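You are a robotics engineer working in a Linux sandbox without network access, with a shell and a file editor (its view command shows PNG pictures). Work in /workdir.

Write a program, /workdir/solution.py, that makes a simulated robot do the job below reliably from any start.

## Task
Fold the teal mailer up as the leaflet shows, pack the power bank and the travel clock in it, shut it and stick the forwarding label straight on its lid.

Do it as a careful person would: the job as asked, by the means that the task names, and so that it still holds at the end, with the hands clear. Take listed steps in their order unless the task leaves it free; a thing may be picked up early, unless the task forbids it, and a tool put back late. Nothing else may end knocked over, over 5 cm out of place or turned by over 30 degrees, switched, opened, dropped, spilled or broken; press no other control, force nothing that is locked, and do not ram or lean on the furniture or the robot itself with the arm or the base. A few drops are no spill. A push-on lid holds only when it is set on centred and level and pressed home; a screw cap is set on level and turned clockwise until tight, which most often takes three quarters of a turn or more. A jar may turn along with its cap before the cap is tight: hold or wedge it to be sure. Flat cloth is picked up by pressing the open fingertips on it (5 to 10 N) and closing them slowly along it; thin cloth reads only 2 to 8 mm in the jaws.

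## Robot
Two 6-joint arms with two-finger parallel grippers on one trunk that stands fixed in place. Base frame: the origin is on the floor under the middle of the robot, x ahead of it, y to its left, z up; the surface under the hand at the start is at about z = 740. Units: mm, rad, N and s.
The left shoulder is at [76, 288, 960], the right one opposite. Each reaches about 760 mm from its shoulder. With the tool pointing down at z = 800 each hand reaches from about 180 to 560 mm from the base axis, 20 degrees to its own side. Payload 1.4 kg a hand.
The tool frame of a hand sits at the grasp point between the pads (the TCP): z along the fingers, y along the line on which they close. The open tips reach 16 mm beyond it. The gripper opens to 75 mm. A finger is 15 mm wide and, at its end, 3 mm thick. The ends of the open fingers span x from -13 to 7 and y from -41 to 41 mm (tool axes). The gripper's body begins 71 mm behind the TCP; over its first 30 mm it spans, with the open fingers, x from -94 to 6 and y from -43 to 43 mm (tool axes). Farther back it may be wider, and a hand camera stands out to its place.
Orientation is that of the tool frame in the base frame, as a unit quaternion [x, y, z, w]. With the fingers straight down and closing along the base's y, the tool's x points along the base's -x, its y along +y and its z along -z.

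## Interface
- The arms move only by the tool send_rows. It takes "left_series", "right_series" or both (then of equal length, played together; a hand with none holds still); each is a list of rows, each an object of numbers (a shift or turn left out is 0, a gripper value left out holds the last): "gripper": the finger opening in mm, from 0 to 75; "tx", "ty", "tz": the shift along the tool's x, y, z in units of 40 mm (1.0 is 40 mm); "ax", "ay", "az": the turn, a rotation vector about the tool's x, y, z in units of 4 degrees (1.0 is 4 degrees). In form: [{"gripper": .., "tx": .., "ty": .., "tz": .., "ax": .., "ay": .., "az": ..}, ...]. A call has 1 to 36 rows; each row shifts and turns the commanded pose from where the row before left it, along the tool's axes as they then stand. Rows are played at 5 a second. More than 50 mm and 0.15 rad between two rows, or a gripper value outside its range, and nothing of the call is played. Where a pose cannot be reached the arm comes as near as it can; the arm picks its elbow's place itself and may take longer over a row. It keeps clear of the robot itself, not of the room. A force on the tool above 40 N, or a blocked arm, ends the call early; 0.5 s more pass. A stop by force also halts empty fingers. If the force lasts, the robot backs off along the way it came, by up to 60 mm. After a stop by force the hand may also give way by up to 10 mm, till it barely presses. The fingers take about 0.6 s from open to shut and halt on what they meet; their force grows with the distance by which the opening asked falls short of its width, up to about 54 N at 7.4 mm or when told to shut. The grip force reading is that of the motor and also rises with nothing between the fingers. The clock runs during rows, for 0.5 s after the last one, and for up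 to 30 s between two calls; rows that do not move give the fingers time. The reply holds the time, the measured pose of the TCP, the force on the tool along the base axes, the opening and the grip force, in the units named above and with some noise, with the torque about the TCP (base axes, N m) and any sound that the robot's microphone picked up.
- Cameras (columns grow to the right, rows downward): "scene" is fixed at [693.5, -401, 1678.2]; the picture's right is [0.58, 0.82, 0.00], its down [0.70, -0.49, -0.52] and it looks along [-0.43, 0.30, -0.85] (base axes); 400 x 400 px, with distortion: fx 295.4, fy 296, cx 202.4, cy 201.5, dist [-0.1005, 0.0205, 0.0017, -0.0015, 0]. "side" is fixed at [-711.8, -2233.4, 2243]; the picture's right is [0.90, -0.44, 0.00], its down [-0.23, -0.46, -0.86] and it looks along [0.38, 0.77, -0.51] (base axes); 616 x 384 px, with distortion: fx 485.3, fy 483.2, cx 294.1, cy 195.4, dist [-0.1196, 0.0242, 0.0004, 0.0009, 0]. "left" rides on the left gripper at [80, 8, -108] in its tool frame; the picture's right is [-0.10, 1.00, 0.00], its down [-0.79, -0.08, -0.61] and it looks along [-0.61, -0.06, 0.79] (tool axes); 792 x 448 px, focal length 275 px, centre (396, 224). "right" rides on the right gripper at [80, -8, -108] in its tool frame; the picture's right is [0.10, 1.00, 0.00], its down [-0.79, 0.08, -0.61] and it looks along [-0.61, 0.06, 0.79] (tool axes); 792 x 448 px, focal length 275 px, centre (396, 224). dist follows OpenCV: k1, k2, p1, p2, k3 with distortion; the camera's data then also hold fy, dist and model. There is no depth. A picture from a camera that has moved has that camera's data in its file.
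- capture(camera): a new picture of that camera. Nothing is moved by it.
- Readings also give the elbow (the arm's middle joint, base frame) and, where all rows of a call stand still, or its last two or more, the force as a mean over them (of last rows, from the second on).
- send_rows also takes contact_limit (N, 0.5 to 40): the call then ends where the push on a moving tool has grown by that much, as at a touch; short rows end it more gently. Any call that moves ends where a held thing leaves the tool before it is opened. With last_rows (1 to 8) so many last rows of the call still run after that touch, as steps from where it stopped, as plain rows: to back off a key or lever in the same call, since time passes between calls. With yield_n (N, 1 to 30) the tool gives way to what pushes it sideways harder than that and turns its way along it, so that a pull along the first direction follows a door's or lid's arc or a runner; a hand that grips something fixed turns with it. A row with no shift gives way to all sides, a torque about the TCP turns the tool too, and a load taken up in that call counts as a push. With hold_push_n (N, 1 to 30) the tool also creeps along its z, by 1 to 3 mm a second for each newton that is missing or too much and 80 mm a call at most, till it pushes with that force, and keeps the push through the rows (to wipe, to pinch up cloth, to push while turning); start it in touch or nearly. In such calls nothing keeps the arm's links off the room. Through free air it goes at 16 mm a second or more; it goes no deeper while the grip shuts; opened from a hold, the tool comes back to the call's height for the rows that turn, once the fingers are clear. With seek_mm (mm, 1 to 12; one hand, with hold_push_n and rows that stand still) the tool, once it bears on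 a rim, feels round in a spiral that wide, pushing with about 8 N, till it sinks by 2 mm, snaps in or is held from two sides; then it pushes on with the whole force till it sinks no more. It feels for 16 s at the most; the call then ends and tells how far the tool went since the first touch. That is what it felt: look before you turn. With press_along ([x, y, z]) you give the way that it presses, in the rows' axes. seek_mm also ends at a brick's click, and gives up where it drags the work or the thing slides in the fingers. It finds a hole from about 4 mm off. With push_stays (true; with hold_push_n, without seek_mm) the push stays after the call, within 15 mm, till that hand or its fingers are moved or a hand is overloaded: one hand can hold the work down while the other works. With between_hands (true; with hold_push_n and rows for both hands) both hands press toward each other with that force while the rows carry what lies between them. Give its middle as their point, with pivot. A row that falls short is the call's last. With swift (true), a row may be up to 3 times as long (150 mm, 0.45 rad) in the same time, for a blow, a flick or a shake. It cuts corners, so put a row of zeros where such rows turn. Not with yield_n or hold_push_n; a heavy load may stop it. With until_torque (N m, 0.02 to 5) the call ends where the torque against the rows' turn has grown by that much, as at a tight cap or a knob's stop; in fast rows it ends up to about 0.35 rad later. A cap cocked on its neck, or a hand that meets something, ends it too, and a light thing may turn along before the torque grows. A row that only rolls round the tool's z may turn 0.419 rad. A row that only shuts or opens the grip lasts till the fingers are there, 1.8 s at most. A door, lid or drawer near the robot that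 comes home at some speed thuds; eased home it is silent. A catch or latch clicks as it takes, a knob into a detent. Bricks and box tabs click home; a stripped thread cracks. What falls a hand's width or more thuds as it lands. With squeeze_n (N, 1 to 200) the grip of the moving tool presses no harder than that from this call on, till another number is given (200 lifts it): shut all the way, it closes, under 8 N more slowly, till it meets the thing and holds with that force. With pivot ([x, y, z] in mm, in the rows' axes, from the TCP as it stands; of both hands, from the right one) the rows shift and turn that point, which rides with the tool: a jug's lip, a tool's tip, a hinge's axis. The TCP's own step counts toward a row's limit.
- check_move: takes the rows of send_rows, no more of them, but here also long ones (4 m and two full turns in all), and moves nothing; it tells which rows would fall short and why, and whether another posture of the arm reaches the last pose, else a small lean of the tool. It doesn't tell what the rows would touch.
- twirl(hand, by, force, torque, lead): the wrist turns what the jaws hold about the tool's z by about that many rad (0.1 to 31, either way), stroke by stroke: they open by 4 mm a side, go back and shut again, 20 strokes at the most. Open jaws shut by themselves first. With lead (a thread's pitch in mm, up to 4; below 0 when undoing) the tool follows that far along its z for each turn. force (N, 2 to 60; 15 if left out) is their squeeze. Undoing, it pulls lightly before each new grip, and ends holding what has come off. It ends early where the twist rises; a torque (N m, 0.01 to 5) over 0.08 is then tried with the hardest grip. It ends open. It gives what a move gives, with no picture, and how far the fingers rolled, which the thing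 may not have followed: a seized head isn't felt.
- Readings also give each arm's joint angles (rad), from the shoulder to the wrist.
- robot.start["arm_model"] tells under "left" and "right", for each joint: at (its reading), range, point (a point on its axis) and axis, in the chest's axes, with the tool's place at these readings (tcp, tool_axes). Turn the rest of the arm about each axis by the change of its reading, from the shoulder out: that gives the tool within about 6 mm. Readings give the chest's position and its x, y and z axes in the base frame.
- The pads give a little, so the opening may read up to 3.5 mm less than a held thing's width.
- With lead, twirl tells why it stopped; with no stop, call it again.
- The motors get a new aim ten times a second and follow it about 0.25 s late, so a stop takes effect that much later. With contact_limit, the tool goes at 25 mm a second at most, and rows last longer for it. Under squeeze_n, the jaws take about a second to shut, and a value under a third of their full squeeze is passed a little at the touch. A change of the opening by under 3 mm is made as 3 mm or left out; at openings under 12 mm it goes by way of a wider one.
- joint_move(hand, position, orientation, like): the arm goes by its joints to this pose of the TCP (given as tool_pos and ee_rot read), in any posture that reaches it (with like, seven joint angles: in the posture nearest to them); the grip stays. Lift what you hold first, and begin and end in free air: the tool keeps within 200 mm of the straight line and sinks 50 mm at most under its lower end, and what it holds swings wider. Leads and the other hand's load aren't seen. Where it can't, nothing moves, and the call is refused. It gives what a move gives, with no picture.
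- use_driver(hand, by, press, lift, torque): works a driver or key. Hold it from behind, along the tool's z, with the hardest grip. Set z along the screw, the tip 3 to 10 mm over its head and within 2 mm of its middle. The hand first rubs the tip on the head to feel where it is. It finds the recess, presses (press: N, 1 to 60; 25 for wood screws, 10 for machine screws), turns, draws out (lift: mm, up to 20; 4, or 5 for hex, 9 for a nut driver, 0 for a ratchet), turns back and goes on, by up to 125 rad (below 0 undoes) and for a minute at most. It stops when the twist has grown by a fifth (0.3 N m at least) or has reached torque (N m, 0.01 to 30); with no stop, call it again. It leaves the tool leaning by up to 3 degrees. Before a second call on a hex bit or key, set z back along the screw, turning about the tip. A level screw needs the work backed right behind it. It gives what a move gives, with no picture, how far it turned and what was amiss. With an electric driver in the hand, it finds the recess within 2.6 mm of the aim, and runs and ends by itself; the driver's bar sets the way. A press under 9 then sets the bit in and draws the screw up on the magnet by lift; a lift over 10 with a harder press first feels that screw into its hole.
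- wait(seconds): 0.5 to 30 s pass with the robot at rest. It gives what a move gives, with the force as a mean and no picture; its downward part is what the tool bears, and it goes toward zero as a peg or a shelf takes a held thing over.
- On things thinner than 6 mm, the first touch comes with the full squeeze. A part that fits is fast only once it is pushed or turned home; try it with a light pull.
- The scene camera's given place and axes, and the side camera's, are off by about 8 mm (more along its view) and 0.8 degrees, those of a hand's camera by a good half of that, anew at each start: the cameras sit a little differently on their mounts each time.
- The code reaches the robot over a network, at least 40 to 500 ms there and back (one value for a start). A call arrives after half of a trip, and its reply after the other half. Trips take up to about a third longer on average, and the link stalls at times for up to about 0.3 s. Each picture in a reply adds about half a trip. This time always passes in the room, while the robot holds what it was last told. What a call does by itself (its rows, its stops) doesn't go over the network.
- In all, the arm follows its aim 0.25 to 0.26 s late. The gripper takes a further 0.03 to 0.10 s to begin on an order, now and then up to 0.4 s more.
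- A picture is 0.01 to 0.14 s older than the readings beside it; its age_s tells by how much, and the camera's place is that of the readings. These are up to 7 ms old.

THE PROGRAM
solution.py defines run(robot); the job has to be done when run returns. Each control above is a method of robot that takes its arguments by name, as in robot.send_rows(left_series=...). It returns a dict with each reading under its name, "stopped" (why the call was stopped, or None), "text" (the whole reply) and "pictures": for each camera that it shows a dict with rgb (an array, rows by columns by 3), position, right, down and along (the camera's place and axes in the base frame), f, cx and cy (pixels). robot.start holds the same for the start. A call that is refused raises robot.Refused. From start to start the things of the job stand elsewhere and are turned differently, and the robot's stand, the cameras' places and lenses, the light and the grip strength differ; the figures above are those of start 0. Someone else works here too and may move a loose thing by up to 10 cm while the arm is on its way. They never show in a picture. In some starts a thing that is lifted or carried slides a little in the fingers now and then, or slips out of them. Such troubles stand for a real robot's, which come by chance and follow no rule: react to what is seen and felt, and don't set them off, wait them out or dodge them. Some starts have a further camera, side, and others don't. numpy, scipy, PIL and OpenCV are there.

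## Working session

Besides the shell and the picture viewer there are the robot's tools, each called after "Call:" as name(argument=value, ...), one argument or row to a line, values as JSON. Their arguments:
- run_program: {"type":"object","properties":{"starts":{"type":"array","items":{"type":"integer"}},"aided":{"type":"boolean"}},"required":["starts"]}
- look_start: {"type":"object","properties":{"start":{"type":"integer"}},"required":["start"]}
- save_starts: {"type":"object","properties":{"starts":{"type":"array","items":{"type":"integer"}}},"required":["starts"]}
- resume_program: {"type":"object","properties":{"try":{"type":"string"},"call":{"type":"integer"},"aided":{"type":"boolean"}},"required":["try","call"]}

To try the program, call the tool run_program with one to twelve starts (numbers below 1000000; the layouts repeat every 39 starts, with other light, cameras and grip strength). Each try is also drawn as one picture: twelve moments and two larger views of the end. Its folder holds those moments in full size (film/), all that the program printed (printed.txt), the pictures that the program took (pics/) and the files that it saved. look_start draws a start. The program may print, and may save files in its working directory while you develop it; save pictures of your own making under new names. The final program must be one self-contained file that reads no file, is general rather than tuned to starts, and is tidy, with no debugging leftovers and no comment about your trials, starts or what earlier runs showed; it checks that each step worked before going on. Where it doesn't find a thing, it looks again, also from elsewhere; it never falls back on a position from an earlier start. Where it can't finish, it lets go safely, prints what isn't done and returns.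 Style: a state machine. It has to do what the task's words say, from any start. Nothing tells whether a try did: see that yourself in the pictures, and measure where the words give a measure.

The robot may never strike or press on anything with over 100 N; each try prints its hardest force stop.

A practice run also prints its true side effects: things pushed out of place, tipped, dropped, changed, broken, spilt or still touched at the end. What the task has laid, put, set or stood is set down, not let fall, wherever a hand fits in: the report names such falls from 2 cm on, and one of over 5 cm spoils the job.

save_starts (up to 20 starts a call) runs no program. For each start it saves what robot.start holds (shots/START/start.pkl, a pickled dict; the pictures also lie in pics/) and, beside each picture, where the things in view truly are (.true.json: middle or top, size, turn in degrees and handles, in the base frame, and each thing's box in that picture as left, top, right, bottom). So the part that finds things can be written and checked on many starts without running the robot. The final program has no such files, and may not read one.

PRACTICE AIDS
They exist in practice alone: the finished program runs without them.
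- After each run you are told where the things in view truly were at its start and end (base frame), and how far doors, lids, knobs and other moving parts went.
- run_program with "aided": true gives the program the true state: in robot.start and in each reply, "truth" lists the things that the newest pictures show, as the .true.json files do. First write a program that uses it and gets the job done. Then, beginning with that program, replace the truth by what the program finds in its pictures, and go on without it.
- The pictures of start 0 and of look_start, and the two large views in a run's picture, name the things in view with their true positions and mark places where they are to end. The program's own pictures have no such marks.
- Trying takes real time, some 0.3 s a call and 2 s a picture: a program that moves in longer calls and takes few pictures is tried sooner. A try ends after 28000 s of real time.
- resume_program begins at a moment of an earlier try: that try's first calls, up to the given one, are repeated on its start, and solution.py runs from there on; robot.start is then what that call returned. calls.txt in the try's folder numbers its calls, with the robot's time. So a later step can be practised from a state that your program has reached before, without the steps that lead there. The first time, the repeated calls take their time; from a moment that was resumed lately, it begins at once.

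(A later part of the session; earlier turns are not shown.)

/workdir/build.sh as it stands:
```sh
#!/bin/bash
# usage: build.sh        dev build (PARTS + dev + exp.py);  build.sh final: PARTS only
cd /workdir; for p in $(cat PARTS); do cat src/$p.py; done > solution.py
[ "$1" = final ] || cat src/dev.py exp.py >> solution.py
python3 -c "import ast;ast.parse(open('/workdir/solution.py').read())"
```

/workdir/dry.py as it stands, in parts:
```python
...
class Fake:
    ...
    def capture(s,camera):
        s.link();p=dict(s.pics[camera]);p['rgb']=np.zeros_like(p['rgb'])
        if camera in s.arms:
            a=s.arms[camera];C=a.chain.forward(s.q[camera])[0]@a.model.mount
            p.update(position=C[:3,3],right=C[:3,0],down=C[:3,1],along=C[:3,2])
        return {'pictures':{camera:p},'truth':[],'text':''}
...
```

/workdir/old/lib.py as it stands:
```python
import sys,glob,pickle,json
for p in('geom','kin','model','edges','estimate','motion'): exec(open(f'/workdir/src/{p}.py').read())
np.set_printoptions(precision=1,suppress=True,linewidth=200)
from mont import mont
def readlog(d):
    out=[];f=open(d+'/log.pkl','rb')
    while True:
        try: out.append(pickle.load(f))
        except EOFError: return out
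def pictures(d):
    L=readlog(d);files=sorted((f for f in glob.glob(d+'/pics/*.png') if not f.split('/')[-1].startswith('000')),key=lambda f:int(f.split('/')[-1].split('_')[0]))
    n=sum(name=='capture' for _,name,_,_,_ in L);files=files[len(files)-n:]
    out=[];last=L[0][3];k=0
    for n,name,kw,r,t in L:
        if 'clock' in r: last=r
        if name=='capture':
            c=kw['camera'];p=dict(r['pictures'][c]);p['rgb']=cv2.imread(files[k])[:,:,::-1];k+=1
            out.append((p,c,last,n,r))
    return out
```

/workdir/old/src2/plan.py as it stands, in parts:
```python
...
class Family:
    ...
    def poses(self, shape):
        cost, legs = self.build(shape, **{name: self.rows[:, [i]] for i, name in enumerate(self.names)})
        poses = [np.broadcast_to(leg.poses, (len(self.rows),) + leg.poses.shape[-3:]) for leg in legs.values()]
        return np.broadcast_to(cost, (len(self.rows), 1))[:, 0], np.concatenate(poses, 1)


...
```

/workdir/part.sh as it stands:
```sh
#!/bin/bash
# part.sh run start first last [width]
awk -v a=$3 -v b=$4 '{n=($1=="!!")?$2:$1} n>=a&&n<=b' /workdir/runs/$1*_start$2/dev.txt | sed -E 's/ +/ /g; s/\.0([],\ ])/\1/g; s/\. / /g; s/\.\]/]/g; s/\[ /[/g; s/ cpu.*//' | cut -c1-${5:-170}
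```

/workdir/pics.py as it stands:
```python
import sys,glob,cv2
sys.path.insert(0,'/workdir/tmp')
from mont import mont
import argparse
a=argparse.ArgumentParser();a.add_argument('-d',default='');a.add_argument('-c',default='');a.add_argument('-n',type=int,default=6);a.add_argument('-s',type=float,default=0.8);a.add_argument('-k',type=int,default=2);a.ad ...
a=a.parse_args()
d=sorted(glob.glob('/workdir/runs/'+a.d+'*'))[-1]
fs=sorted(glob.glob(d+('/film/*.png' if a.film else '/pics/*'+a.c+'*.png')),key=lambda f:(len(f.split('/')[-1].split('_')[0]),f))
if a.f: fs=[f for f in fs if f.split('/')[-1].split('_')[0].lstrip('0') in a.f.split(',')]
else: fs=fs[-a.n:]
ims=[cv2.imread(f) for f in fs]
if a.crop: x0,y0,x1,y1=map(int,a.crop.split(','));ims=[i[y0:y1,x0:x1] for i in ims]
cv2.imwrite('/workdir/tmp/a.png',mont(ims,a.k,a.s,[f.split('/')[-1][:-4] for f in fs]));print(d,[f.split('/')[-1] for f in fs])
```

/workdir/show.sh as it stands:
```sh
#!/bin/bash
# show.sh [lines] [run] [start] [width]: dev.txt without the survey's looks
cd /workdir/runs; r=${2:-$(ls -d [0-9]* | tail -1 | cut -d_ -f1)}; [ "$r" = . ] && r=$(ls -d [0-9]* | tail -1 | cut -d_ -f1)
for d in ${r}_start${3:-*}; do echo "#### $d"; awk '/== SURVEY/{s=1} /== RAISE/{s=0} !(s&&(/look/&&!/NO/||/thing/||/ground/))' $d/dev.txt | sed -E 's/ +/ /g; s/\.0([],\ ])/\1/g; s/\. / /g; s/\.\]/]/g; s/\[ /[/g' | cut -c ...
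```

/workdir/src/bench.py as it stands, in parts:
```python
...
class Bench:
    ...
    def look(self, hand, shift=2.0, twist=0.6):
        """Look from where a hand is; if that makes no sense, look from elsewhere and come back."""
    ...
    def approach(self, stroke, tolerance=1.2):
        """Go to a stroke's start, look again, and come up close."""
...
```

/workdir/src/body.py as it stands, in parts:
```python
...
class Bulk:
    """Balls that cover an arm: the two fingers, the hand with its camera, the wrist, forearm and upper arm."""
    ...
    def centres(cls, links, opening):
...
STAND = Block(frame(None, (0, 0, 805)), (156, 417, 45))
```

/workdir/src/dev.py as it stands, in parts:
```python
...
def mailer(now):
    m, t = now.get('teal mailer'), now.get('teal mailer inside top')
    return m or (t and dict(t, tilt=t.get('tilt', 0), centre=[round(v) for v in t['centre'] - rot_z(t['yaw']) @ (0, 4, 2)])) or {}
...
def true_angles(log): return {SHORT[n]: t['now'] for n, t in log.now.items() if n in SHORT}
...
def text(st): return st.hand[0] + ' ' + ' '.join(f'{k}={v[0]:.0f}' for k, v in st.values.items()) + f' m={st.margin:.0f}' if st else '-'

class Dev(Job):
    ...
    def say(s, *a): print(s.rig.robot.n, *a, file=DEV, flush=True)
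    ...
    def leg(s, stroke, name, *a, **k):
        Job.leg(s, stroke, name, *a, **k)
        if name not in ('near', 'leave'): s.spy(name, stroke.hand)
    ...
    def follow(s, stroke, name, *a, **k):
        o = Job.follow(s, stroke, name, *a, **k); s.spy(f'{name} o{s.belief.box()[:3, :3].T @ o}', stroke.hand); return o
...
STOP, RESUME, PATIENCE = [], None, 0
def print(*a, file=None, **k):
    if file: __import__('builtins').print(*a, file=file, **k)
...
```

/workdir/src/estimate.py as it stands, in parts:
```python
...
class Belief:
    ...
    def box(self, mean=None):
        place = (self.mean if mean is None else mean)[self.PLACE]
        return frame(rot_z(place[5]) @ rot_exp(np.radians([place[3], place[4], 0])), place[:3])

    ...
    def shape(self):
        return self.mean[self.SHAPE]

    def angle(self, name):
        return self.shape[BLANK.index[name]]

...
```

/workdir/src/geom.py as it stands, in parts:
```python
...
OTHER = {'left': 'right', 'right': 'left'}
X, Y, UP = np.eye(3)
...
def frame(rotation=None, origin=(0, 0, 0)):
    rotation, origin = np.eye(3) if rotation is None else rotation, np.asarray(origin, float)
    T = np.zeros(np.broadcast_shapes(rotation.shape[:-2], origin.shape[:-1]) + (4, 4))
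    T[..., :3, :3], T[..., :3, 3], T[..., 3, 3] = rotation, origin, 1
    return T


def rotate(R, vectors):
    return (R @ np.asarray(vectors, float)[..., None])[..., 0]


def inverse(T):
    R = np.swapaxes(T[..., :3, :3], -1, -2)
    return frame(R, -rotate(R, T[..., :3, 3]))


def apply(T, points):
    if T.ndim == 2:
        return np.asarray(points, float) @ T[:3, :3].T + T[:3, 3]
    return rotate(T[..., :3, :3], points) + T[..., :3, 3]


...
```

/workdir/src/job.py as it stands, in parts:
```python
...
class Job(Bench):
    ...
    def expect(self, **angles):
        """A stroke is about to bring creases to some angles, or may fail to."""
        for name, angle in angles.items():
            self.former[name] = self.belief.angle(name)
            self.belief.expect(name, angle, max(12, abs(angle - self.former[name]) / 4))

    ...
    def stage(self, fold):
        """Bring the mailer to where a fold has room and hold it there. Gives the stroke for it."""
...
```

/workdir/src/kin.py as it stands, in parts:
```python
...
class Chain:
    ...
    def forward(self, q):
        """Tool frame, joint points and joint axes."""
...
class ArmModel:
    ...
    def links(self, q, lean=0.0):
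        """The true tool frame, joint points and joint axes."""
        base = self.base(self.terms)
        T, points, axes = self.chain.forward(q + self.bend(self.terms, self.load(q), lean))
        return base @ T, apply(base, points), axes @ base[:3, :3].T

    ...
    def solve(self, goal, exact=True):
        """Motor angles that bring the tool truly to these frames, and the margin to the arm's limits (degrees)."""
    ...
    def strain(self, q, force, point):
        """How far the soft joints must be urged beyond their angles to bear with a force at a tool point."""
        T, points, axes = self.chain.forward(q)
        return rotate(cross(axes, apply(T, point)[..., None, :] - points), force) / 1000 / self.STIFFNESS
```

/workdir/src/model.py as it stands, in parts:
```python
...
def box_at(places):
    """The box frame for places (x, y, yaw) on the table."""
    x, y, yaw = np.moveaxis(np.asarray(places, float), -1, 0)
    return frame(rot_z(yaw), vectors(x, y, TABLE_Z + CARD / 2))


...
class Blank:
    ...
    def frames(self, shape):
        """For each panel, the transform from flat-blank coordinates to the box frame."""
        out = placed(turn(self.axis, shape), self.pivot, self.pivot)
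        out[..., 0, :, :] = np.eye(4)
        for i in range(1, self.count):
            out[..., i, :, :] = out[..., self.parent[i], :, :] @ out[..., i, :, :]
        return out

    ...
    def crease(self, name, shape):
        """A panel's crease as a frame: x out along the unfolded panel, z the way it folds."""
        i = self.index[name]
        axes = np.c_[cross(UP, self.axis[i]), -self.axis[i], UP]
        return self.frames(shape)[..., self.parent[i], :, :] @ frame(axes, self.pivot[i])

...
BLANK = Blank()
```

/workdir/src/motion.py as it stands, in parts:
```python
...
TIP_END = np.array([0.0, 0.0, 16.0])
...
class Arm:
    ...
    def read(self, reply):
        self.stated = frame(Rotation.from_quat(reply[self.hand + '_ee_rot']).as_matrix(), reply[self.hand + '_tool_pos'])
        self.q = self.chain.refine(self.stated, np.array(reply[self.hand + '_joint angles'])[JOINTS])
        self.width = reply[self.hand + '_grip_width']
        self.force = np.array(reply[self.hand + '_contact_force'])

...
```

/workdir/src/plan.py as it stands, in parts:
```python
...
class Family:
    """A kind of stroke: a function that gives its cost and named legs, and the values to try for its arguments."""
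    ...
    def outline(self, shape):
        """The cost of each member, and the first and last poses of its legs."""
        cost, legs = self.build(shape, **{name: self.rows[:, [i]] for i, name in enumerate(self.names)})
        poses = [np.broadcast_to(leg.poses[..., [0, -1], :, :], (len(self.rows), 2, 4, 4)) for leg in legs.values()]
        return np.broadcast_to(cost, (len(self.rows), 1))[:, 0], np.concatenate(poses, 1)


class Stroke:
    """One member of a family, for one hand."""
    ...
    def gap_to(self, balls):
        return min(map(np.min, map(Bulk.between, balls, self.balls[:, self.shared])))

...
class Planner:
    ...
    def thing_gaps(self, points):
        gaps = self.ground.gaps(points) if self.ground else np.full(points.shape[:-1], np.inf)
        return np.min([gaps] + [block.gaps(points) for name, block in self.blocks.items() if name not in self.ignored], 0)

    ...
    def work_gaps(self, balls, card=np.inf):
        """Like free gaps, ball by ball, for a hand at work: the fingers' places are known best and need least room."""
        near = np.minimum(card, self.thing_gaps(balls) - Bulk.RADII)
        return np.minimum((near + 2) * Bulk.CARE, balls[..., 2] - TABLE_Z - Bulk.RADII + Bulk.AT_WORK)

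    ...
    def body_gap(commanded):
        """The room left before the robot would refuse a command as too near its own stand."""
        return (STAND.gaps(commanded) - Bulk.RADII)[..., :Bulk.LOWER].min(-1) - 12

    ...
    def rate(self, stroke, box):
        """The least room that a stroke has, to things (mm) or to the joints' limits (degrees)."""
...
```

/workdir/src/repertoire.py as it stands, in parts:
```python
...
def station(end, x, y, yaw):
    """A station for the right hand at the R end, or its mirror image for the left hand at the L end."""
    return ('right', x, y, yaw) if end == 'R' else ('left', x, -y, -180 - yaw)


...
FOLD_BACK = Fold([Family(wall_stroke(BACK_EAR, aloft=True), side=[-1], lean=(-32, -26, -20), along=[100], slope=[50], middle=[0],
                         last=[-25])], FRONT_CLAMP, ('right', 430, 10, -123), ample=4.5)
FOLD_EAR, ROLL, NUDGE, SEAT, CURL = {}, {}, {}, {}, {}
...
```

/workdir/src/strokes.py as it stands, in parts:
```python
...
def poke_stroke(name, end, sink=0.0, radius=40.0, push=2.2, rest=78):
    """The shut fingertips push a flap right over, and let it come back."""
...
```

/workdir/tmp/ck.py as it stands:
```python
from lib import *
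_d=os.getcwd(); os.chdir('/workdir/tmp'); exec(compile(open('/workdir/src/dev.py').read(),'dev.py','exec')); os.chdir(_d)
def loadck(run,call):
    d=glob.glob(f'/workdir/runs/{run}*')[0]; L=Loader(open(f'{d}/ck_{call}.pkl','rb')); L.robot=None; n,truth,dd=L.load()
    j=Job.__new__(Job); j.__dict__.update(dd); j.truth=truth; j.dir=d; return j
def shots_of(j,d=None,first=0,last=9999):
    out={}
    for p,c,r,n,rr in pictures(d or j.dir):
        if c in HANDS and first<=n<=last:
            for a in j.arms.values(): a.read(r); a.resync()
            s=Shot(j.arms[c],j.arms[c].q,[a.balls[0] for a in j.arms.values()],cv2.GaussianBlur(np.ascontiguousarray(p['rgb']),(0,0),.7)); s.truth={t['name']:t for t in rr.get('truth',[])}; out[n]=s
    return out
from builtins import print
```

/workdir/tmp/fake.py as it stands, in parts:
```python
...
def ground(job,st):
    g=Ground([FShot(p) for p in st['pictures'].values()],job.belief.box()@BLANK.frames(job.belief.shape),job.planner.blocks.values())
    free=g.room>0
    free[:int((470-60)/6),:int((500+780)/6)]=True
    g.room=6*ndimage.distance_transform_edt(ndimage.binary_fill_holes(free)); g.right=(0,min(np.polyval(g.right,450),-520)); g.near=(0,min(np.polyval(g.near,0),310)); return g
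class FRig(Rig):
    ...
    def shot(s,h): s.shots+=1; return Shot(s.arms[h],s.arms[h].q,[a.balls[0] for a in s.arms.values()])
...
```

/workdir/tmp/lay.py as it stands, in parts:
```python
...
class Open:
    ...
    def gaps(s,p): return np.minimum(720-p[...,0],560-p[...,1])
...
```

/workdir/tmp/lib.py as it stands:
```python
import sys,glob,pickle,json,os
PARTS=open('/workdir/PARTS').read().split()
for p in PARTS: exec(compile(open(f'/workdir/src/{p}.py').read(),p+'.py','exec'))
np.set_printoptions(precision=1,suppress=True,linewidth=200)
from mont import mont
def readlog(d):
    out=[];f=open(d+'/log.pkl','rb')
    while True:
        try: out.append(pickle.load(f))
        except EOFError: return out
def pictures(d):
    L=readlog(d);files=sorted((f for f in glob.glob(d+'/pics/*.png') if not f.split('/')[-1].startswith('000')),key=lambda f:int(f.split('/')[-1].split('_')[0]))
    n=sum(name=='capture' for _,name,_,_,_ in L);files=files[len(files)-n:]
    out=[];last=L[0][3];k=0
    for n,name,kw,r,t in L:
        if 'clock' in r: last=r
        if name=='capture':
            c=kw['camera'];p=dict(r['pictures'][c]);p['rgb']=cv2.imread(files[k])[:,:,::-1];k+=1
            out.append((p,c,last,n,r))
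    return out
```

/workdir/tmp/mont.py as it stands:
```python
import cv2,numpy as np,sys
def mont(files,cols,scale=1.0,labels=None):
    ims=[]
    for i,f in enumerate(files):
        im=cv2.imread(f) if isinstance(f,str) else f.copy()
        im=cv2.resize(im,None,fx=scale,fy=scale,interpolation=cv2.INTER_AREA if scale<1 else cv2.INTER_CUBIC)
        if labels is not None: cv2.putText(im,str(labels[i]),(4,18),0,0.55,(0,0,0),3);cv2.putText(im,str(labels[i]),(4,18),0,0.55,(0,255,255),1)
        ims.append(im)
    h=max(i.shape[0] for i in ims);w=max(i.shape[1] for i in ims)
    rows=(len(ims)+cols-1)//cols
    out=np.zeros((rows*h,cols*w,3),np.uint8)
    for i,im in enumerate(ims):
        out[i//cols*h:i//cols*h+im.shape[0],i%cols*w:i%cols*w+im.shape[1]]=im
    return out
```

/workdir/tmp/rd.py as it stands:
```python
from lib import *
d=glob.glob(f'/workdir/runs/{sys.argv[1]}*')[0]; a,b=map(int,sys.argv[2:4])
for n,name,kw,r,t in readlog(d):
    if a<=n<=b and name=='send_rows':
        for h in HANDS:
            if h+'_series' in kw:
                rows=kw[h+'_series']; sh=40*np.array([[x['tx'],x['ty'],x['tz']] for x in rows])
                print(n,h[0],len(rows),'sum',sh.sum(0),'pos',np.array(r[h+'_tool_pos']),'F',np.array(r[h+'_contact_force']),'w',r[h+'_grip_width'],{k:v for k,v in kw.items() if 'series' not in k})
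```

```bash
cd /workdir; cat > exp.py <<'E'
STOP=[]; Dev.SPY=False; PATIENCE=0
RESUME='/workdir/runs/115_start41/ck_219.pkl'
def attempt(s, **v):
    ear='back_earR'; fam=Family(poke_stroke(ear,160,sink=0.5,radius=v.pop('radius',40)),up=[1],**{k:[x] for k,x in v.items()})
    st=s.planner.rate(Stroke(fam,0,'right',s.belief.shape),s.belief.box()); s.say('TRY',text(st))
    s.approach(st); C=s.belief.box()@BLANK.crease(ear,s.belief.shape); arm=s.arms['right']; leg=st.legs['over']
    for i in range(9):
        s.leg(st,'over',slice(i,i+1),step=8) if i<7 else s.follow(st,'over',slice(i,i+1))
        s.rig.robot.capture(camera='scene'); t=true_angles(s.rig.robot); m=mailer(s.rig.robot.now)
        s.say('  ',round(leg.shape[i,BLANK.index[ear]]),apply(inverse(C)@s.belief.box()@leg.poses[i],TIP_END),apply(inverse(C)@arm.tool,TIP_END),C[:3,:3].T@arm.force,*[t.get(k) for k in (ear,'back','lid','wingR')],m.get('centre'),m.get('yaw'))
        if i in (2,3,4,5): s.rig.shot('right')
    s.leg(st,'back',step=8); s.leg(st,'leave'); s.belief.expect(ear,true_angles(s.rig.robot).get(ear,30),15); s.look('right')
def trial(s):
    s.stage(FOLD_EAR['back_earR'])
    attempt(s,along=82,lean=35,twist=150,first=-20,last=30)
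E
./build.sh
```

```text
(no output)
```

Call:
resume_program(
  try="115_start41",
  call=219,
  aided=true,
)

```text
start 41: the program ran to its end; ended at 605 s after 36 calls; force stops 0; side effects: parcel front is still touched; picture: runs/116_start41/film.png
truly, at the start (base frame, mm): teal mailer middle [462.0, 54.0, 741.0], turned -120.0 degrees; power bank middle [536.0, -214.0, 748.0], turned -172.0 degrees; teal mailer inside top [465.0, 51.0, 743.0], turned -120.0 degrees; travel clock middle [294.0, -224.0, 749.0], turned 139.0 degrees; forwarding label middle [518.0, 338.0, 815.0], turned -56.0 degrees; teal mailer right inner wall middle [367.0, -110.0, 741.0], turned to 0.0 degrees (shut 90.0, open 0.0); teal mailer right wall top middle [384.0, -80.0, 741.0], turned to -0.0 degrees (shut 90.0, open 0.0); teal mailer right outer wall middle [401.0, -50.0, 741.0], turned to -0.0 degrees (shut 90.0, open 0.0); teal mailer right front ear middle [332.0, 2.0, 741.0], turned to -0.0 degrees (shut 90.0, open 0.0); teal mailer front wall middle [386.0, 98.0, 741.0], turned to 0.0 degrees (shut 90.0, open 0.0); teal mailer right back ear middle [481.0, -85.0, 741.0], turned to -0.0 degrees (shut 90.0, open 0.0); teal mailer left front ear middle [442.0, 192.0, 741.0], turned to -0.0 degrees (shut 90.0, open 0.0); teal mailer left outer wall middle [522.0, 157.0, 741.0], turned to -0.0 degrees (shut 90.0, open 0.0); teal mailer right lid wing middle [562.0, -121.0, 741.0], turned to 0.0 degrees (shut 90.0, open 0.0); teal mailer back wall middle [538.0, 9.0, 741.0], turned to -0.0 degrees (shut 90.0, open 0.0); teal mailer left wall top middle [540.0, 187.0, 741.0], turned to -0.0 degrees (shut 90.0, open 0.0)
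truly, at the end (base frame, mm): teal mailer middle [422.0, 8.0, 742.0], turned -119.0 degrees; power bank middle [515.0, -415.0, 748.0], turned -117.0 degrees; teal mailer inside top [425.0, 6.0, 743.0], turned -119.0 degrees; travel clock middle [319.0, -409.0, 749.0], turned 64.0 degrees; forwarding label middle [518.0, 338.0, 815.0], turned -56.0 degrees; teal mailer front wall middle [372.0, 36.0, 773.0], turned to 88.8 degrees (shut 90.0, open 0.0); teal mailer left front ear middle [414.0, 135.0, 771.0], turned to -26.8 degrees (shut 90.0, open 0.0); teal mailer right wall top middle [346.0, -128.0, 742.0], turned to 0.3 degrees (shut 90.0, open 0.0); teal mailer right back ear middle [412.0, -111.0, 772.0], turned to 19.6 degrees (shut 90.0, open 0.0); teal mailer right inner wall middle [330.0, -158.0, 742.0], turned to -0.0 degrees (shut 90.0, open 0.0); teal mailer right outer wall middle [363.0, -97.0, 742.0], turned to 0.0 degrees (shut 90.0, open 0.0); teal mailer right lid wing middle [425.0, -109.0, 860.0], turned to 0.9 degrees (shut 90.0, open 0.0); teal mailer right front ear middle [353.0, -50.0, 772.0], turned to 92.2 degrees (shut 90.0, open 0.0); teal mailer left outer wall middle [480.0, 112.0, 742.0], turned to 0.0 degrees (shut 90.0, open 0.0); teal mailer back wall middle [472.0, -20.0, 773.0], turned to 88.0 degrees (shut 90.0, open 0.0); teal mailer left wall top middle [497.0, 143.0, 742.0], turned to 0.7 degrees (shut 90.0, open 0.0)
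truly, parts that move: teal mailer right inner wall turns from 90 (shut) to 0 (open) degrees: 0 at the start, -0.1 to 0.1 on the way, -0 at the end; teal mailer right wall top turns from 90 (shut) to 0 (open) degrees: -0 at the start, -0.1 to 0.3 on the way, 0.3 at the end; teal mailer right outer wall turns from 90 (shut) to 0 (open) degrees: -0 at the start, -0 to 5.6 on the way, 0 at the end; teal mailer right front ear turns from 90 (shut) to 0 (open) degrees: -0 at the start, -52.5 to 172 on the way, 92.2 at the end; teal mailer front wall turns from 90 (shut) to 0 (open) degrees: 0 at the start, 0 to 154.7 on the way, 88.8 at the end; teal mailer right back ear turns from 90 (shut) to 0 (open) degrees: -0 at the start, -27.4 to 49.2 on the way, 19.6 at the end; teal mailer left front ear turns from 90 (shut) to 0 (open) degrees: -0 at the start, -52.4 to 51.1 on the way, -26.8 at the end; teal mailer left outer wall turns from 90 (shut) to 0 (open) degrees: -0 at the start, -0 to 1.9 on the way, 0 at the end
```

```bash
cd /workdir; ./show.sh 30; python3 pics.py -c right -n 6 -s .7 -k 2
```

```text
#### 116_start41
220 stroke r up=1 along=82 lean=35 twist=150 first=-20 last=30 m=1
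220 TRY r up=1 along=82 lean=35 twist=150 first=-20 last=30 m=1
222 look r 371 0.88 [424.4 12.9 -118.2] d[2 5 1] f=92(88) b=89 feR=94 feL=-26?
228 2 [37.1 79.7 -3.7] [36.4 80 -3.4] [-0.7 -2.6 -4.2] 10.7 87.5 None 0.9 [422, 8, 741] -119.0
230 21 [36.2 79.7 9.7] [39.2 74.5 23.3] [0 -3.7 -4 ] 31.2 92.9 0.3 0.9 [422, 8, 742] -119.0
232 41 [30.8 79.7 22.1] [29.2 76.8 42.2] [-2.1 -3.4 -2.9] 19.6 88.1 None 0.9 [422, 8, 742] -119.0
235 61 [21.3 79.7 31.9] [14 81.9 46.8] [-1 -1.7 -1.4] 19.6 88.1 None 0.9 [422, 8, 742] -119.0
238 81 [9.1 79.7 37.9] [0.8 82.8 46.3] [3.4 3.4 0.4] 19.6 88.1 None 0.9 [422, 8, 742] -119.0
241 101 [-4.6 79.7 39.4] [-13.2 83.7 46 ] [3.6 2.5 1.5] 19.6 88 0.3 0.9 [422, 8, 742] -119.0
244 120 [-18 79.7 36.1] [-26 85.2 37.1] [2.1 2 1.4] 19.6 88 0.3 0.9 [422, 8, 742] -119.0
248 140 [-29.7 79.7 28.6] [-29.6 79.9 26.6] [0.4 -3.6 1 ] 19.6 88 0.3 0.9 [422, 8, 742] -119.0
252 160 [-38.4 79.7 17.7] [-39.8 77.9 18.3] [1.1 -3.6 -0.2] 19.6 88 0.3 0.9 [422, 8, 742] -119.0
255 look r 344 0.88 [425.3 13.1 -118.1] d[3 5 1] f=90 b=89 feR=95 beR=20 feL=-26?
255 end cpu 15 clock 604
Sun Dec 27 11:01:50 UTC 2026
/workdir/runs/116_start41 ['265_right.png', '276_right.png', '279_right.png', '282_right.png', '285_right.png', '298_right.png']
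```

View /workdir/tmp/a.png

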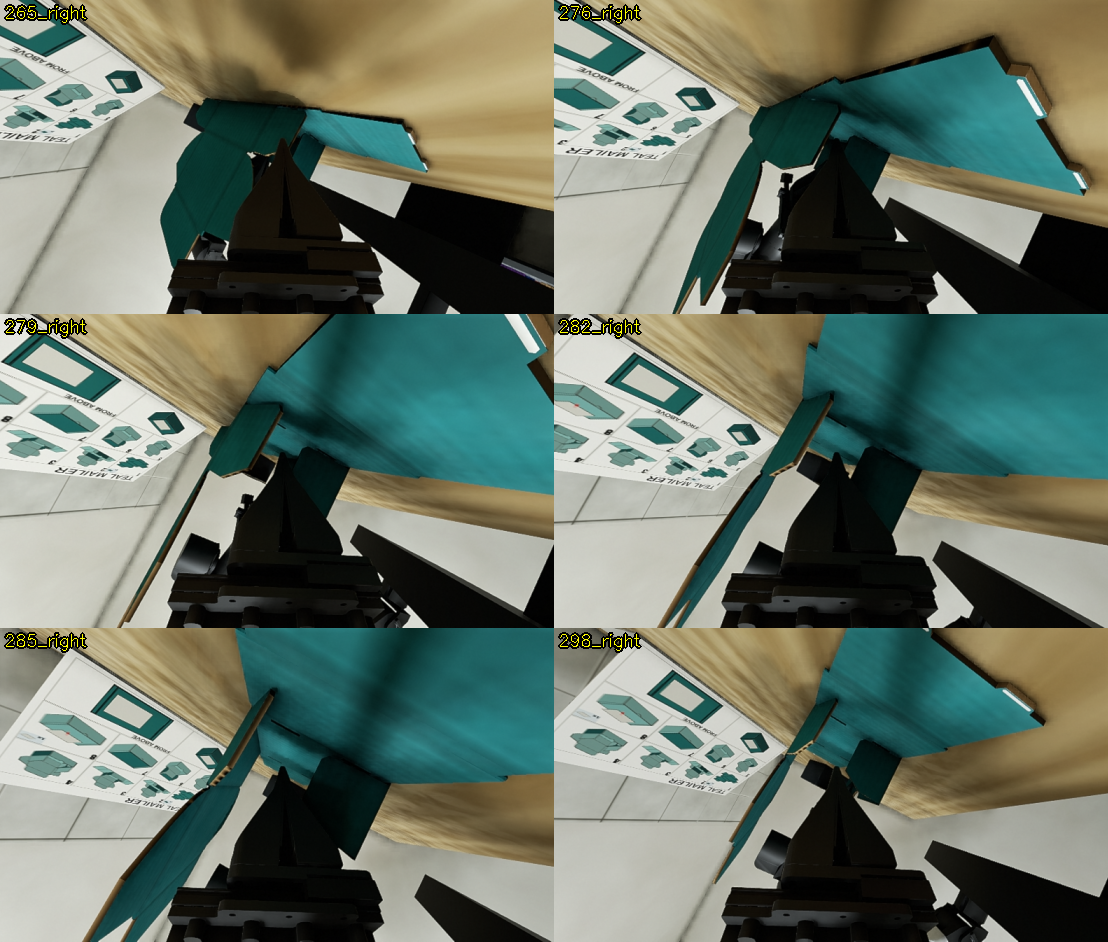

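```bash
cd /workdir; ./build.sh final; grep -n "def explain" -A22 tmp/lay.py; ./part.sh 115 49 322 378 150 | cut -c1-150;  ./part.sh 115 49 450 462 150; ./part.sh 115 49 521 549 150
```

```text
14:def explain(s,bx,P=P):
15-    arm=P.arms[s.hand]
16-    for n,leg in s.legs.items():
17-        base=frame(None,leg.raised*UP)@bx
18-        q,spare=arm.model.solve(base@leg.poses,exact=False);balls=Bulk.centres(arm.model.links(q),leg.openings)
19-        urged=q+arm.model.strain(q,rotate(bx[:3,:3],leg.forces),leg.point)
20-        card=(BLANK.gaps(base@BLANK.frames(leg.shape),balls)-Bulk.RADII+2)*Bulk.CARE;card[:,leg.touches,:Bulk.FINGERS]=np.inf
21-        room=P.work_gaps(balls);i=np.unravel_index(card.argmin(),card.shape);j=np.unravel_index(room.argmin(),room.shape)
22-        print(f'  {n}: spare {spare.min():.0f}@{spare.argmin()} q{np.degrees(q[spare.argmin()]).round()} urged {arm.model.spare(urged).min()+4:.0f} card {card.min():.0f}@{i[0]} {BLANK.names[i[1]]} {nm(i[2])} room {room.min():.0f}@{j[0]} {nm(j[1])} body {P.body_gap(Bulk.centres(arm.chain.forward(urged),leg.openings)).min():.0f}')
23-def best(fam,bx,shape,hands=HANDS,limit=300,P=P):
24-    out=[]
25-    cost,poses=fam.outline(shape)
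26-    for h in hands:
27-        spare=P.arms[h].model.solve(bx@poses,exact=False)[1].min(1);bound=np.minimum(spare,14)-cost
28-        for r in np.argsort(-bound)[:limit]:
29-            if out and max(o.score for o in out)>=bound[r]: break
30-            s=Stroke(fam,r,h,shape);P.rate(s,bx);out.append(s)
31-    return max(out,key=lambda s:s.score)
32-def chart(f,xs=(360,400,440,480),ys=(-100,-50,0,50,100),yaws=range(-180,-29,15)):
33-    print('        ',*[f'{w:4d}' for w in yaws])
34-    for x in xs:
35-        for y in ys: print(f'{x} {y:4d}',*[(lambda v:'   .' if v is None or v<=0 else f'{v:4.0f}')(f(box(x,y,w))) for w in yaws])
325 look l 282 0.91 [449.9 -58.8 -60 ] d[-1 6 1] f=92(89) b=75 feR=77? beR=86? feL=93?(90) beL=88?(82)
325 == FOLD_EARS
330 look r 164 0.85 [449.1 -59.7 -59 ] d[-1 3 -0] f=93(89) b=75 feR=78 beR=85 feL=93? beL=88?(82)
332 look l 220 0.88 [447.4 -59.9 -59.3] d[-3 3 -0] f=93(89) b=74 feR=78 beR=82(85) feL=93? beL=84
332 == ROLL_SIDES
333 grasp r facing=1 lean=25 tilt=0 skew=0 along=0 m=16
335 spot travel clock [423.2 -358 ] 49 [425, -365, 749] -131.0
339 spot travel clock [422.3 -357.4] 49 [425, -365, 749] -131.0
343 stroke r skew=0 facing=1 lean=25 tilt=0 along=0 m=15
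347 take l side=-1 lean=15 along=-40 m=30
350 look l 224 0.90 [448 -60.7 -58.7] d[-2 2 0] f=89 b=74 feR=78 beR=82 feL=91 beL=83
363 carry [447.4 -59.9 -59.3] [420 -125 -102] [423.3 -123.6 -101.6]
363 take r side=1 lean=42 along=22 m=33
369 look r 260 0.90 [424.9 -120.9 -101.3] d[-1 6 1] f=88 b=74 feR=79 beR=88 feL=91 beL=80
377 stroke l side=1 lean=30 along=0 m=1
377 XX the left hand has no room for its stroke roll_sides:2474 choose:2882 choose:2092
378 spy at trouble [426, -126, 742] -102 0 b=74 beL=82 beR=85 f=88 feL=90 feR=77 
378 == RECOVER
 !! 457 heard: click, click
461 look l 224 0.86 [422.7 -121.4 -101.5] d[-0 2 1] f=89 b=88 feR=78? beR=85
461 == ROLL_SIDES
461 XX there is no place with room for the next fold roll_sides:2472 stage:2292 site:2278 station:1394
462 spy at trouble [424, -122, 742] -102 0 b=88 beR=85 f=89 feR=77 
462 == RECOVER
521 look r 239 0.81 [454.1 58.2 -89.2] d[-1 4 -0] f=89 b=89
521 == ROLL_SIDES
521 == PACK
525 stroke r facing=-1 lean=35 tilt=10 skew=0 along=0 m=9
525 grasp r facing=-1 tilt=-5 skew=-10 along=0 lean=35 m=4
527 spot power bank NO [610, -389, 748] -19.0
529 spot power bank [610.2 -383 ] -19 [610, -389, 748] -19.0
529 grasp r facing=-1 tilt=-5 skew=-10 along=0 lean=35 m=3
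531 spot power bank NO [610, -389, 748] -19.0
533 spot power bank [609.1 -383.2] -20 [610, -389, 748] -19.0
533 grasp r facing=-1 tilt=-5 skew=-10 along=0 lean=35 m=4
535 spot power bank NO [610, -389, 748] -19.0
537 spot power bank [609.2 -383.1] -19 [610, -389, 748] -19.0
537 grasp r facing=-1 tilt=-5 skew=-10 along=0 lean=35 m=4
539 spot power bank NO [610, -389, 748] -19.0
541 spot power bank NO [610, -389, 748] -19.0
544 spot power bank [608 -385.3] -19 [610, -389, 748] -19.0
544 grasp r facing=-1 tilt=-5 skew=-10 along=0 lean=35 m=4
546 spot power bank NO [610, -389, 748] -19.0
548 spot power bank [609.5 -381.5] -19 [610, -389, 748] -19.0
548 XX the power bank does not stay put pack:2619 pick:2552
549 spy at trouble [454, 54, 741] -90 0 
549 == RECOVER
```

```bash
cd /workdir/tmp; head -13 lay.py; cat > why.py <<'E'
from ck import *
def nm(i): return ('finger%d'%(i%18) if i<36 else 'palm%d'%(i-36) if i<len(Bulk.HAND) else 'arm%d'%(i-len(Bulk.HAND)))
def explain(s,bx,P):
    arm=P.arms[s.hand]; out=[]
    for n,leg in s.legs.items():
        base=frame(None,leg.raised*UP)@bx
        q,spare=arm.model.solve(base@leg.poses,exact=False);balls=Bulk.centres(arm.model.links(q),leg.openings)
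        urged=q+arm.model.strain(q,rotate(bx[:3,:3],leg.forces),leg.point)
        card=(BLANK.gaps(base@BLANK.frames(leg.shape),balls)-Bulk.RADII+2)*Bulk.CARE;card[:,leg.touches,:Bulk.FINGERS]=np.inf
        room=P.work_gaps(balls);i=np.unravel_index(card.argmin(),card.shape);j=np.unravel_index(room.argmin(),room.shape)
        jt=np.minimum(q-arm.chain.limits[:,0],arm.chain.limits[:,1]-q)[spare.argmin()].argmin()
        out+=[(spare.min(),f'{n} spare j{jt}@{spare.argmin()}'),(arm.model.spare(urged).min()+4,n+' urged'),(card.min(),f'{n} card@{i[0]} {BLANK.names[i[1]]} {nm(i[2])}'),(room.min(),f'{n} room@{j[0]} {nm(j[1])}'),(P.body_gap(Bulk.centres(arm.chain.forward(urged),leg.openings)).min(),n+' body')]
    out.append((s.gap_to(P.arms[OTHER[s.hand]].balls)-7,'other'))
    return '; '.join(f'{v:.0f} {t}' for v,t in sorted(out)[:3])
def why(j,fams,hand,k=4,place=None,shape=None):
    P=j.planner; bx=j.belief.box() if place is None else box_at(place); shape=j.belief.shape if shape is None else shape; out=[]
    for fam in fams:
        cost,poses=fam.outline(shape); spare=P.arms[hand].model.solve(bx@poses,exact=False)[1].min(1)
        for r in np.argsort(-spare)[:150]:
            s=P.rate(Stroke(fam,r,hand,shape),bx); s.alone=s.margin; s.margin=min(s.margin,s.gap_to(P.arms[OTHER[hand]].balls)-7); out.append(s)
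    for s in sorted(out,key=lambda s:-s.margin)[:k]: print('  ',text(s),'|',explain(s,bx,P))
if __name__=='__main__':
    for run,call,fams,hand in (('115_start44',196,FOLD_EAR['back_earR'].works,'right'),('115_start46',331,FOLD_BACK.works,'right'),('115_start49',378,NUDGE['L'],'left')):
        j=loadck(run,call); print(run,j.belief.place,text(j.hold),{k:round(j.belief.angle(k)) for k in BLANK.names if abs(j.belief.angle(k))>3}); why(j,fams,hand)
E
python3 why.py
```

```text
from lib import *
import time
st=pickle.load(open('/workdir/shots/3/start.pkl','rb'));A={h:Arm(h,st) for h in HANDS}
B=Belief({h:A[h].model for h in HANDS});P=Planner(A,B)
class Open:
    near,right=200,-560
    def gaps(s,p): return np.minimum(720-p[...,0],560-p[...,1])
    def support(s,p): return np.minimum(p[...,0]-s.near,p[...,1]-s.right)
P.ground=Open()
FLAT=np.zeros(BLANK.count)
def box(x,y,yaw): return frame(rot_z(yaw),(x,y,TABLE_Z+CARD/2))
def show(s): return s.hand[0]+' '+' '.join(f'{k}={v[0]:.0f}' for k,v in s.values.items())+f' m={s.margin:.0f} s={s.score:.0f}' if s else '-'
def nm(i): return 'tip' if i%18<7 and i<36 else 'fin' if i<36 else 'palm' if i<48 else 'cyl' if i<53 else 'cam' if i<60 else 'wrist' if i<65 else 'arm'
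115_start44 [ 418.2  -15.6 -122.1] l side=-1 lean=42 along=-40 m=20 {'front': 89, 'back': 87, 'front_earR': 93, 'front_earL': -23, 'back_earL': -13}
   r up=1 along=82 lean=45 twist=120 first=10 last=15 m=3 | 3 over card@8 wingR palm9; 8 back card@1 front_earR finger7; 9 near card@1 wingR palm3
   r up=1 along=82 lean=45 twist=120 first=10 last=30 m=1 | 1 over card@5 front_earR finger4; 2 back card@2 front_earR finger4; 9 near card@1 wingR palm3
   r up=1 along=82 lean=55 twist=120 first=10 last=15 m=-5 | -5 near card@1 wingR palm6; -5 over card@0 wingR palm6; 6 back card@2 front_earR finger4
   r up=1 along=82 lean=55 twist=120 first=10 last=30 m=-5 | -5 near card@1 wingR palm6; -5 over card@0 wingR palm6; 2 back card@2 front_earR finger4
115_start46 [344.2  76.8 -99.2] l side=-1 lean=15 along=-40 m=16 {'front': 88, 'front_earR': -24, 'front_earL': -20}
   r side=-1 lean=-26 along=100 slope=50 middle=0 last=-25 m=-7 | -7 near room@0 arm1; 3 in room@0 finger13; 4 shut room@0 arm1
   r side=-1 lean=-20 along=100 slope=50 middle=0 last=-25 m=-11 | -11 back room@3 palm23; -10 over room@5 palm23; -6 leave room@0 palm23
   r side=-1 lean=-32 along=100 slope=50 middle=0 last=-25 m=-17 | -17 near room@0 arm1; -7 in room@0 arm1; -6 shut room@0 arm1
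115_start49 [ 424.9 -120.9 -101.3] r side=1 lean=42 along=22 m=33 {'front': 88, 'back': 74, 'front_earR': 79, 'back_earR': 88, 'front_earL': 91, 'back_earL': 80}
   l lean=60 slope=90 twist=30 m=-1 | -1 near spare j5@0; 8 leave spare j5@1; 10 push spare j5@0
   l lean=50 slope=90 twist=30 m=-6 | -6 near spare j3@0; 2 leave spare j5@1; 3 push spare j5@0
   l lean=60 slope=90 twist=180 m=-10 | -10 near spare j3@0; -0 leave spare j3@1; 1 push spare j5@0
   l lean=50 slope=90 twist=180 m=-12 | -12 near spare j3@0; -2 leave spare j3@1; -2 push spare j5@0
```

```bash
cd /workdir/tmp; cat > e2.py <<'E'
from why import *
j=loadck('115_start46',331)
for place in ((340,80,-99),(344.2,76.8,-99.2)):
    why(j,FOLD_BACK.works,'right',1,place)
    st=Stroke(FOLD_BACK.works[0],1,'right',j.belief.shape); q,_=j.arms['right'].model.solve(frame(None,16*UP)@box_at(place)@st.legs['near'].poses,exact=False); B=Bulk.centres(j.arms['right'].model.links(q),54)[0]
    print(np.degrees(q[0]),B[len(Bulk.HAND)+1],j.planner.thing_gaps(B[len(Bulk.HAND)+1][None]),j.planner.ground.gaps(B[len(Bulk.HAND)+1][None]))
g=j.planner.ground; im=np.clip(g.room[::-1,::-1]*3,0,255).astype(np.uint8); im=cv2.cvtColor(cv2.resize(im,None,fx=3,fy=3,interpolation=0),cv2.COLOR_GRAY2RGB)
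j=loadck('115_start49',549); S=shots_of(j,first=527,last=531); j2=loadck('115_start41',567); S2=shots_of(j2,first=559,last=564)
from mont import mont
cv2.imwrite('a.png',mont([im]+[s.image[...,::-1] for s in (S[527],S[529],S2[559],S2[564])],2,.7,list('abcde')))
E
python3 e2.py; python3 rd.py 115_start41 560 570
```

```text
   r side=-1 lean=-26 along=100 slope=50 middle=0 last=-25 m=-6 | -6 near room@0 arm1; 3 in room@0 finger13; 6 back room@3 palm23
[14.1 64.7 60.6 71.7 44.   3.6] [ 585.4 -173.3  890.2] [30.5] [30.5]
   r side=-1 lean=-26 along=100 slope=50 middle=0 last=-25 m=-7 | -7 near room@0 arm1; 3 in room@0 finger13; 4 shut room@0 arm1
[13.6 65.4 59.1 72.8 44.1  3.1] [ 588.7 -177.8  889.8] [29.] [29.]
560 r 6 sum [39.6 -8.4 51. ] pos [ 310.5 -400.1  778. ] F [0.3 1.2 2.6] w 74.7 {}
561 r 3 sum [-13.5   6.2   0.7] pos [ 313.2 -401.1  778.7] F [-2.9  0.7  0.3] w 74.7 {}
562 r 3 sum [-12.5   6.9  -5.3] pos [ 320.  -402.   785.8] F [-0.6 -0.9 -2.9] w 74.7 {}
563 r 3 sum [ 16.7 -10.2   3.5] pos [ 314.9 -401.7  781.6] F [-2.5  2.1  1.4] w 74.7 {}
565 r 1 sum [-0.6  2.7 -0. ] pos [ 315.1 -400.6  780.8] F [-1.9  0.5  1.5] w 74.7 {}
566 r 7 sum [33.7 -5.  24. ] pos [ 305.2 -397.9  751.1] F [-2.   0.2 -0.1] w 74.7 {}
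568 r 3 sum [0. 0. 0.] pos [ 305.2 -397.9  751.1] F [-1.6  0.   1.2] w 74.7 {'squeeze_n': 200}
569 r 8 sum [  4.5  -1.4 -62.6] pos [ 298.9 -391.8  769.3] F [ 2.6 -2.2 -2.1] w 74.7 {}
```

View /workdir/tmp/a.png

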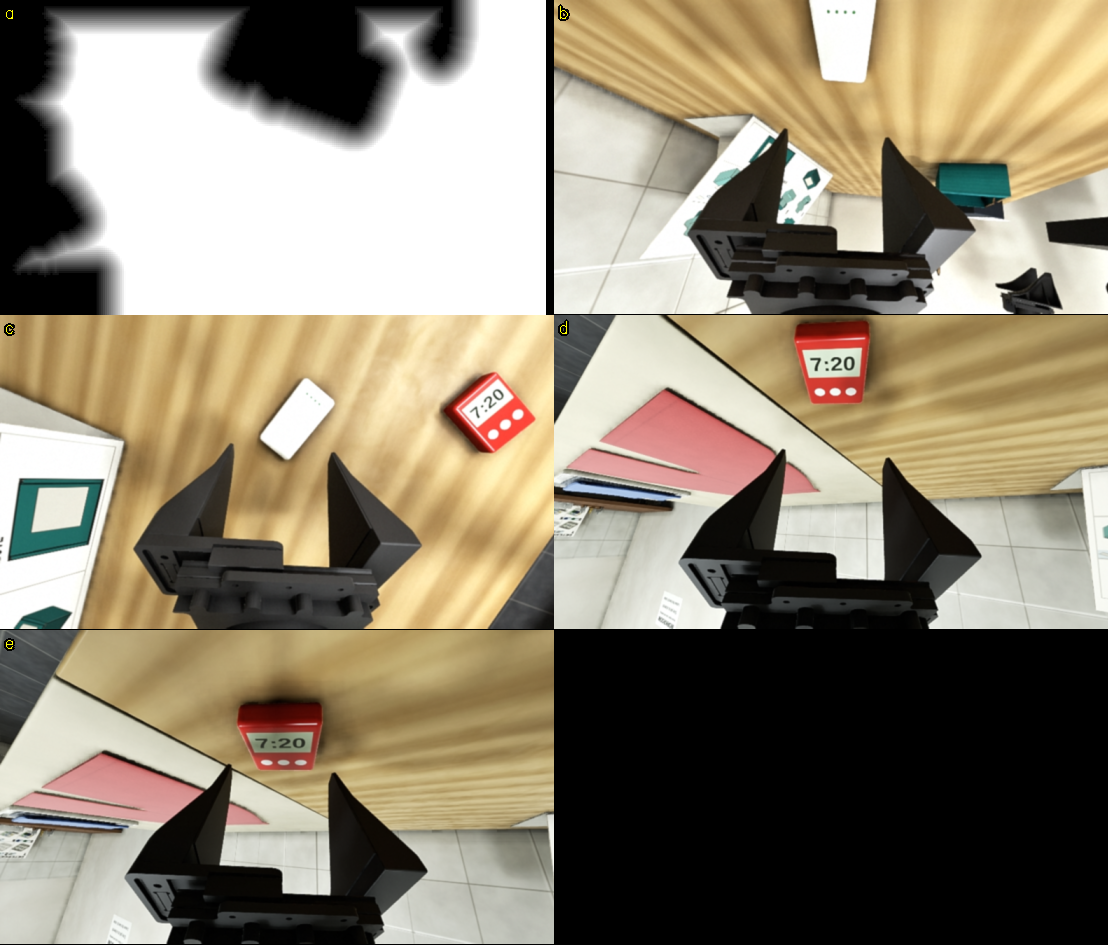

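```bash
cd /workdir/tmp; cat > e3.py <<'E'
from why import *
for run,ck,calls in (('115_start41',567,(565,566,569,572,575)),('115_start46',141,(140,168,173))):
    j=loadck(run,ck); a=j.arms['right']
    for n,name,kw,r,t in readlog(j.dir):
        if n in calls:
            a.read(r); B=Bulk.centres(a.chain.forward(a.q),a.width); g=STAND.gaps(B)-Bulk.RADII; i=g.argmin(); k=g[:Bulk.LOWER].argmin()
            B2=Bulk.centres(a.model.links(a.q),a.width)
            print(run,n,np.degrees(a.q).round(),nm(i),g[i].round(),B[i],'| lower',nm(k),g[k].round(),B[k],'real',B2[k],'F',a.force)
j=loadck('115_start46',313); p,w,h=j.planner.station(FOLD_BACK,None); print(p,text(w),text(h),explain(w,box_at(p),j.planner))
E
python3 e3.py
```

```text
115_start41 565 [-18.   7. 154. -11.  99.  15.] palm23 30.0 [ 207.3 -322.1  840.1] | lower palm23 30.0 [ 207.3 -322.1  840.1] real [ 212.1 -318.9  836.7] F [-1.9  0.5  1.5]
115_start41 566 [-19.  15. 156. -20.  99.  15.] palm23 22.0 [ 198.8 -319.7  813.3] | lower palm23 22.0 [ 198.8 -319.7  813.3] real [ 204.1 -317.   809.9] F [-2.   0.2 -0.1]
115_start41 569 [-18.   8. 157. -14.  99.  16.] palm23 16.0 [ 192.5 -313.6  831.5] | lower palm23 16.0 [ 192.5 -313.6  831.5] real [ 197.4 -310.9  827.8] F [ 2.6 -2.2 -2.1]
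115_start41 572 [-18.   8. 157. -14.  99.  16.] palm23 15.0 [ 192.3 -313.5  831.6] | lower palm23 15.0 [ 192.3 -313.5  831.6] real [ 197.1 -310.7  827.9] F [ 1.7 -1.5 -3.3]
115_start41 575 [-17.   8. 157. -14.  99.  16.] palm23 15.0 [ 191.9 -313.2  831.8] | lower palm23 15.0 [ 191.9 -313.2  831.8] real [ 196.7 -310.4  828.1] F [ 2.9 -1.3 -2.4]
115_start46 140 [ 28.  16. 145.  19.  93.  89.] palm23 33.0 [204.2 -82.  873.5] | lower palm23 33.0 [204.2 -82.  873.5] real [213.3 -80.7 869.6] F [ 5.2 -1.6  6.7]
115_start46 168 [ 37.  23. 132.  37.  97.  96.] palm23 27.0 [200.2 -46.5 869.2] | lower palm23 27.0 [200.2 -46.5 869.2] real [210.  -45.1 863.5] F [-0.3  0.9 11.8]
115_start46 173 [ 37.  23. 132.  40.  96.  96.] finger17 16.0 [ 185.2 -153.9  832.8] | lower finger17 16.0 [ 185.2 -153.9  832.8] real [ 190.9 -152.3  827.4] F [ 2.  -2.5  2.4]
[340.  80. -99.] r side=-1 lean=-26 along=100 slope=50 middle=0 last=-25 m=0 l side=-1 lean=15 along=-40 m=41 0 near room@0 arm1; 3 in room@0 finger13; 6 back room@3 palm23
```

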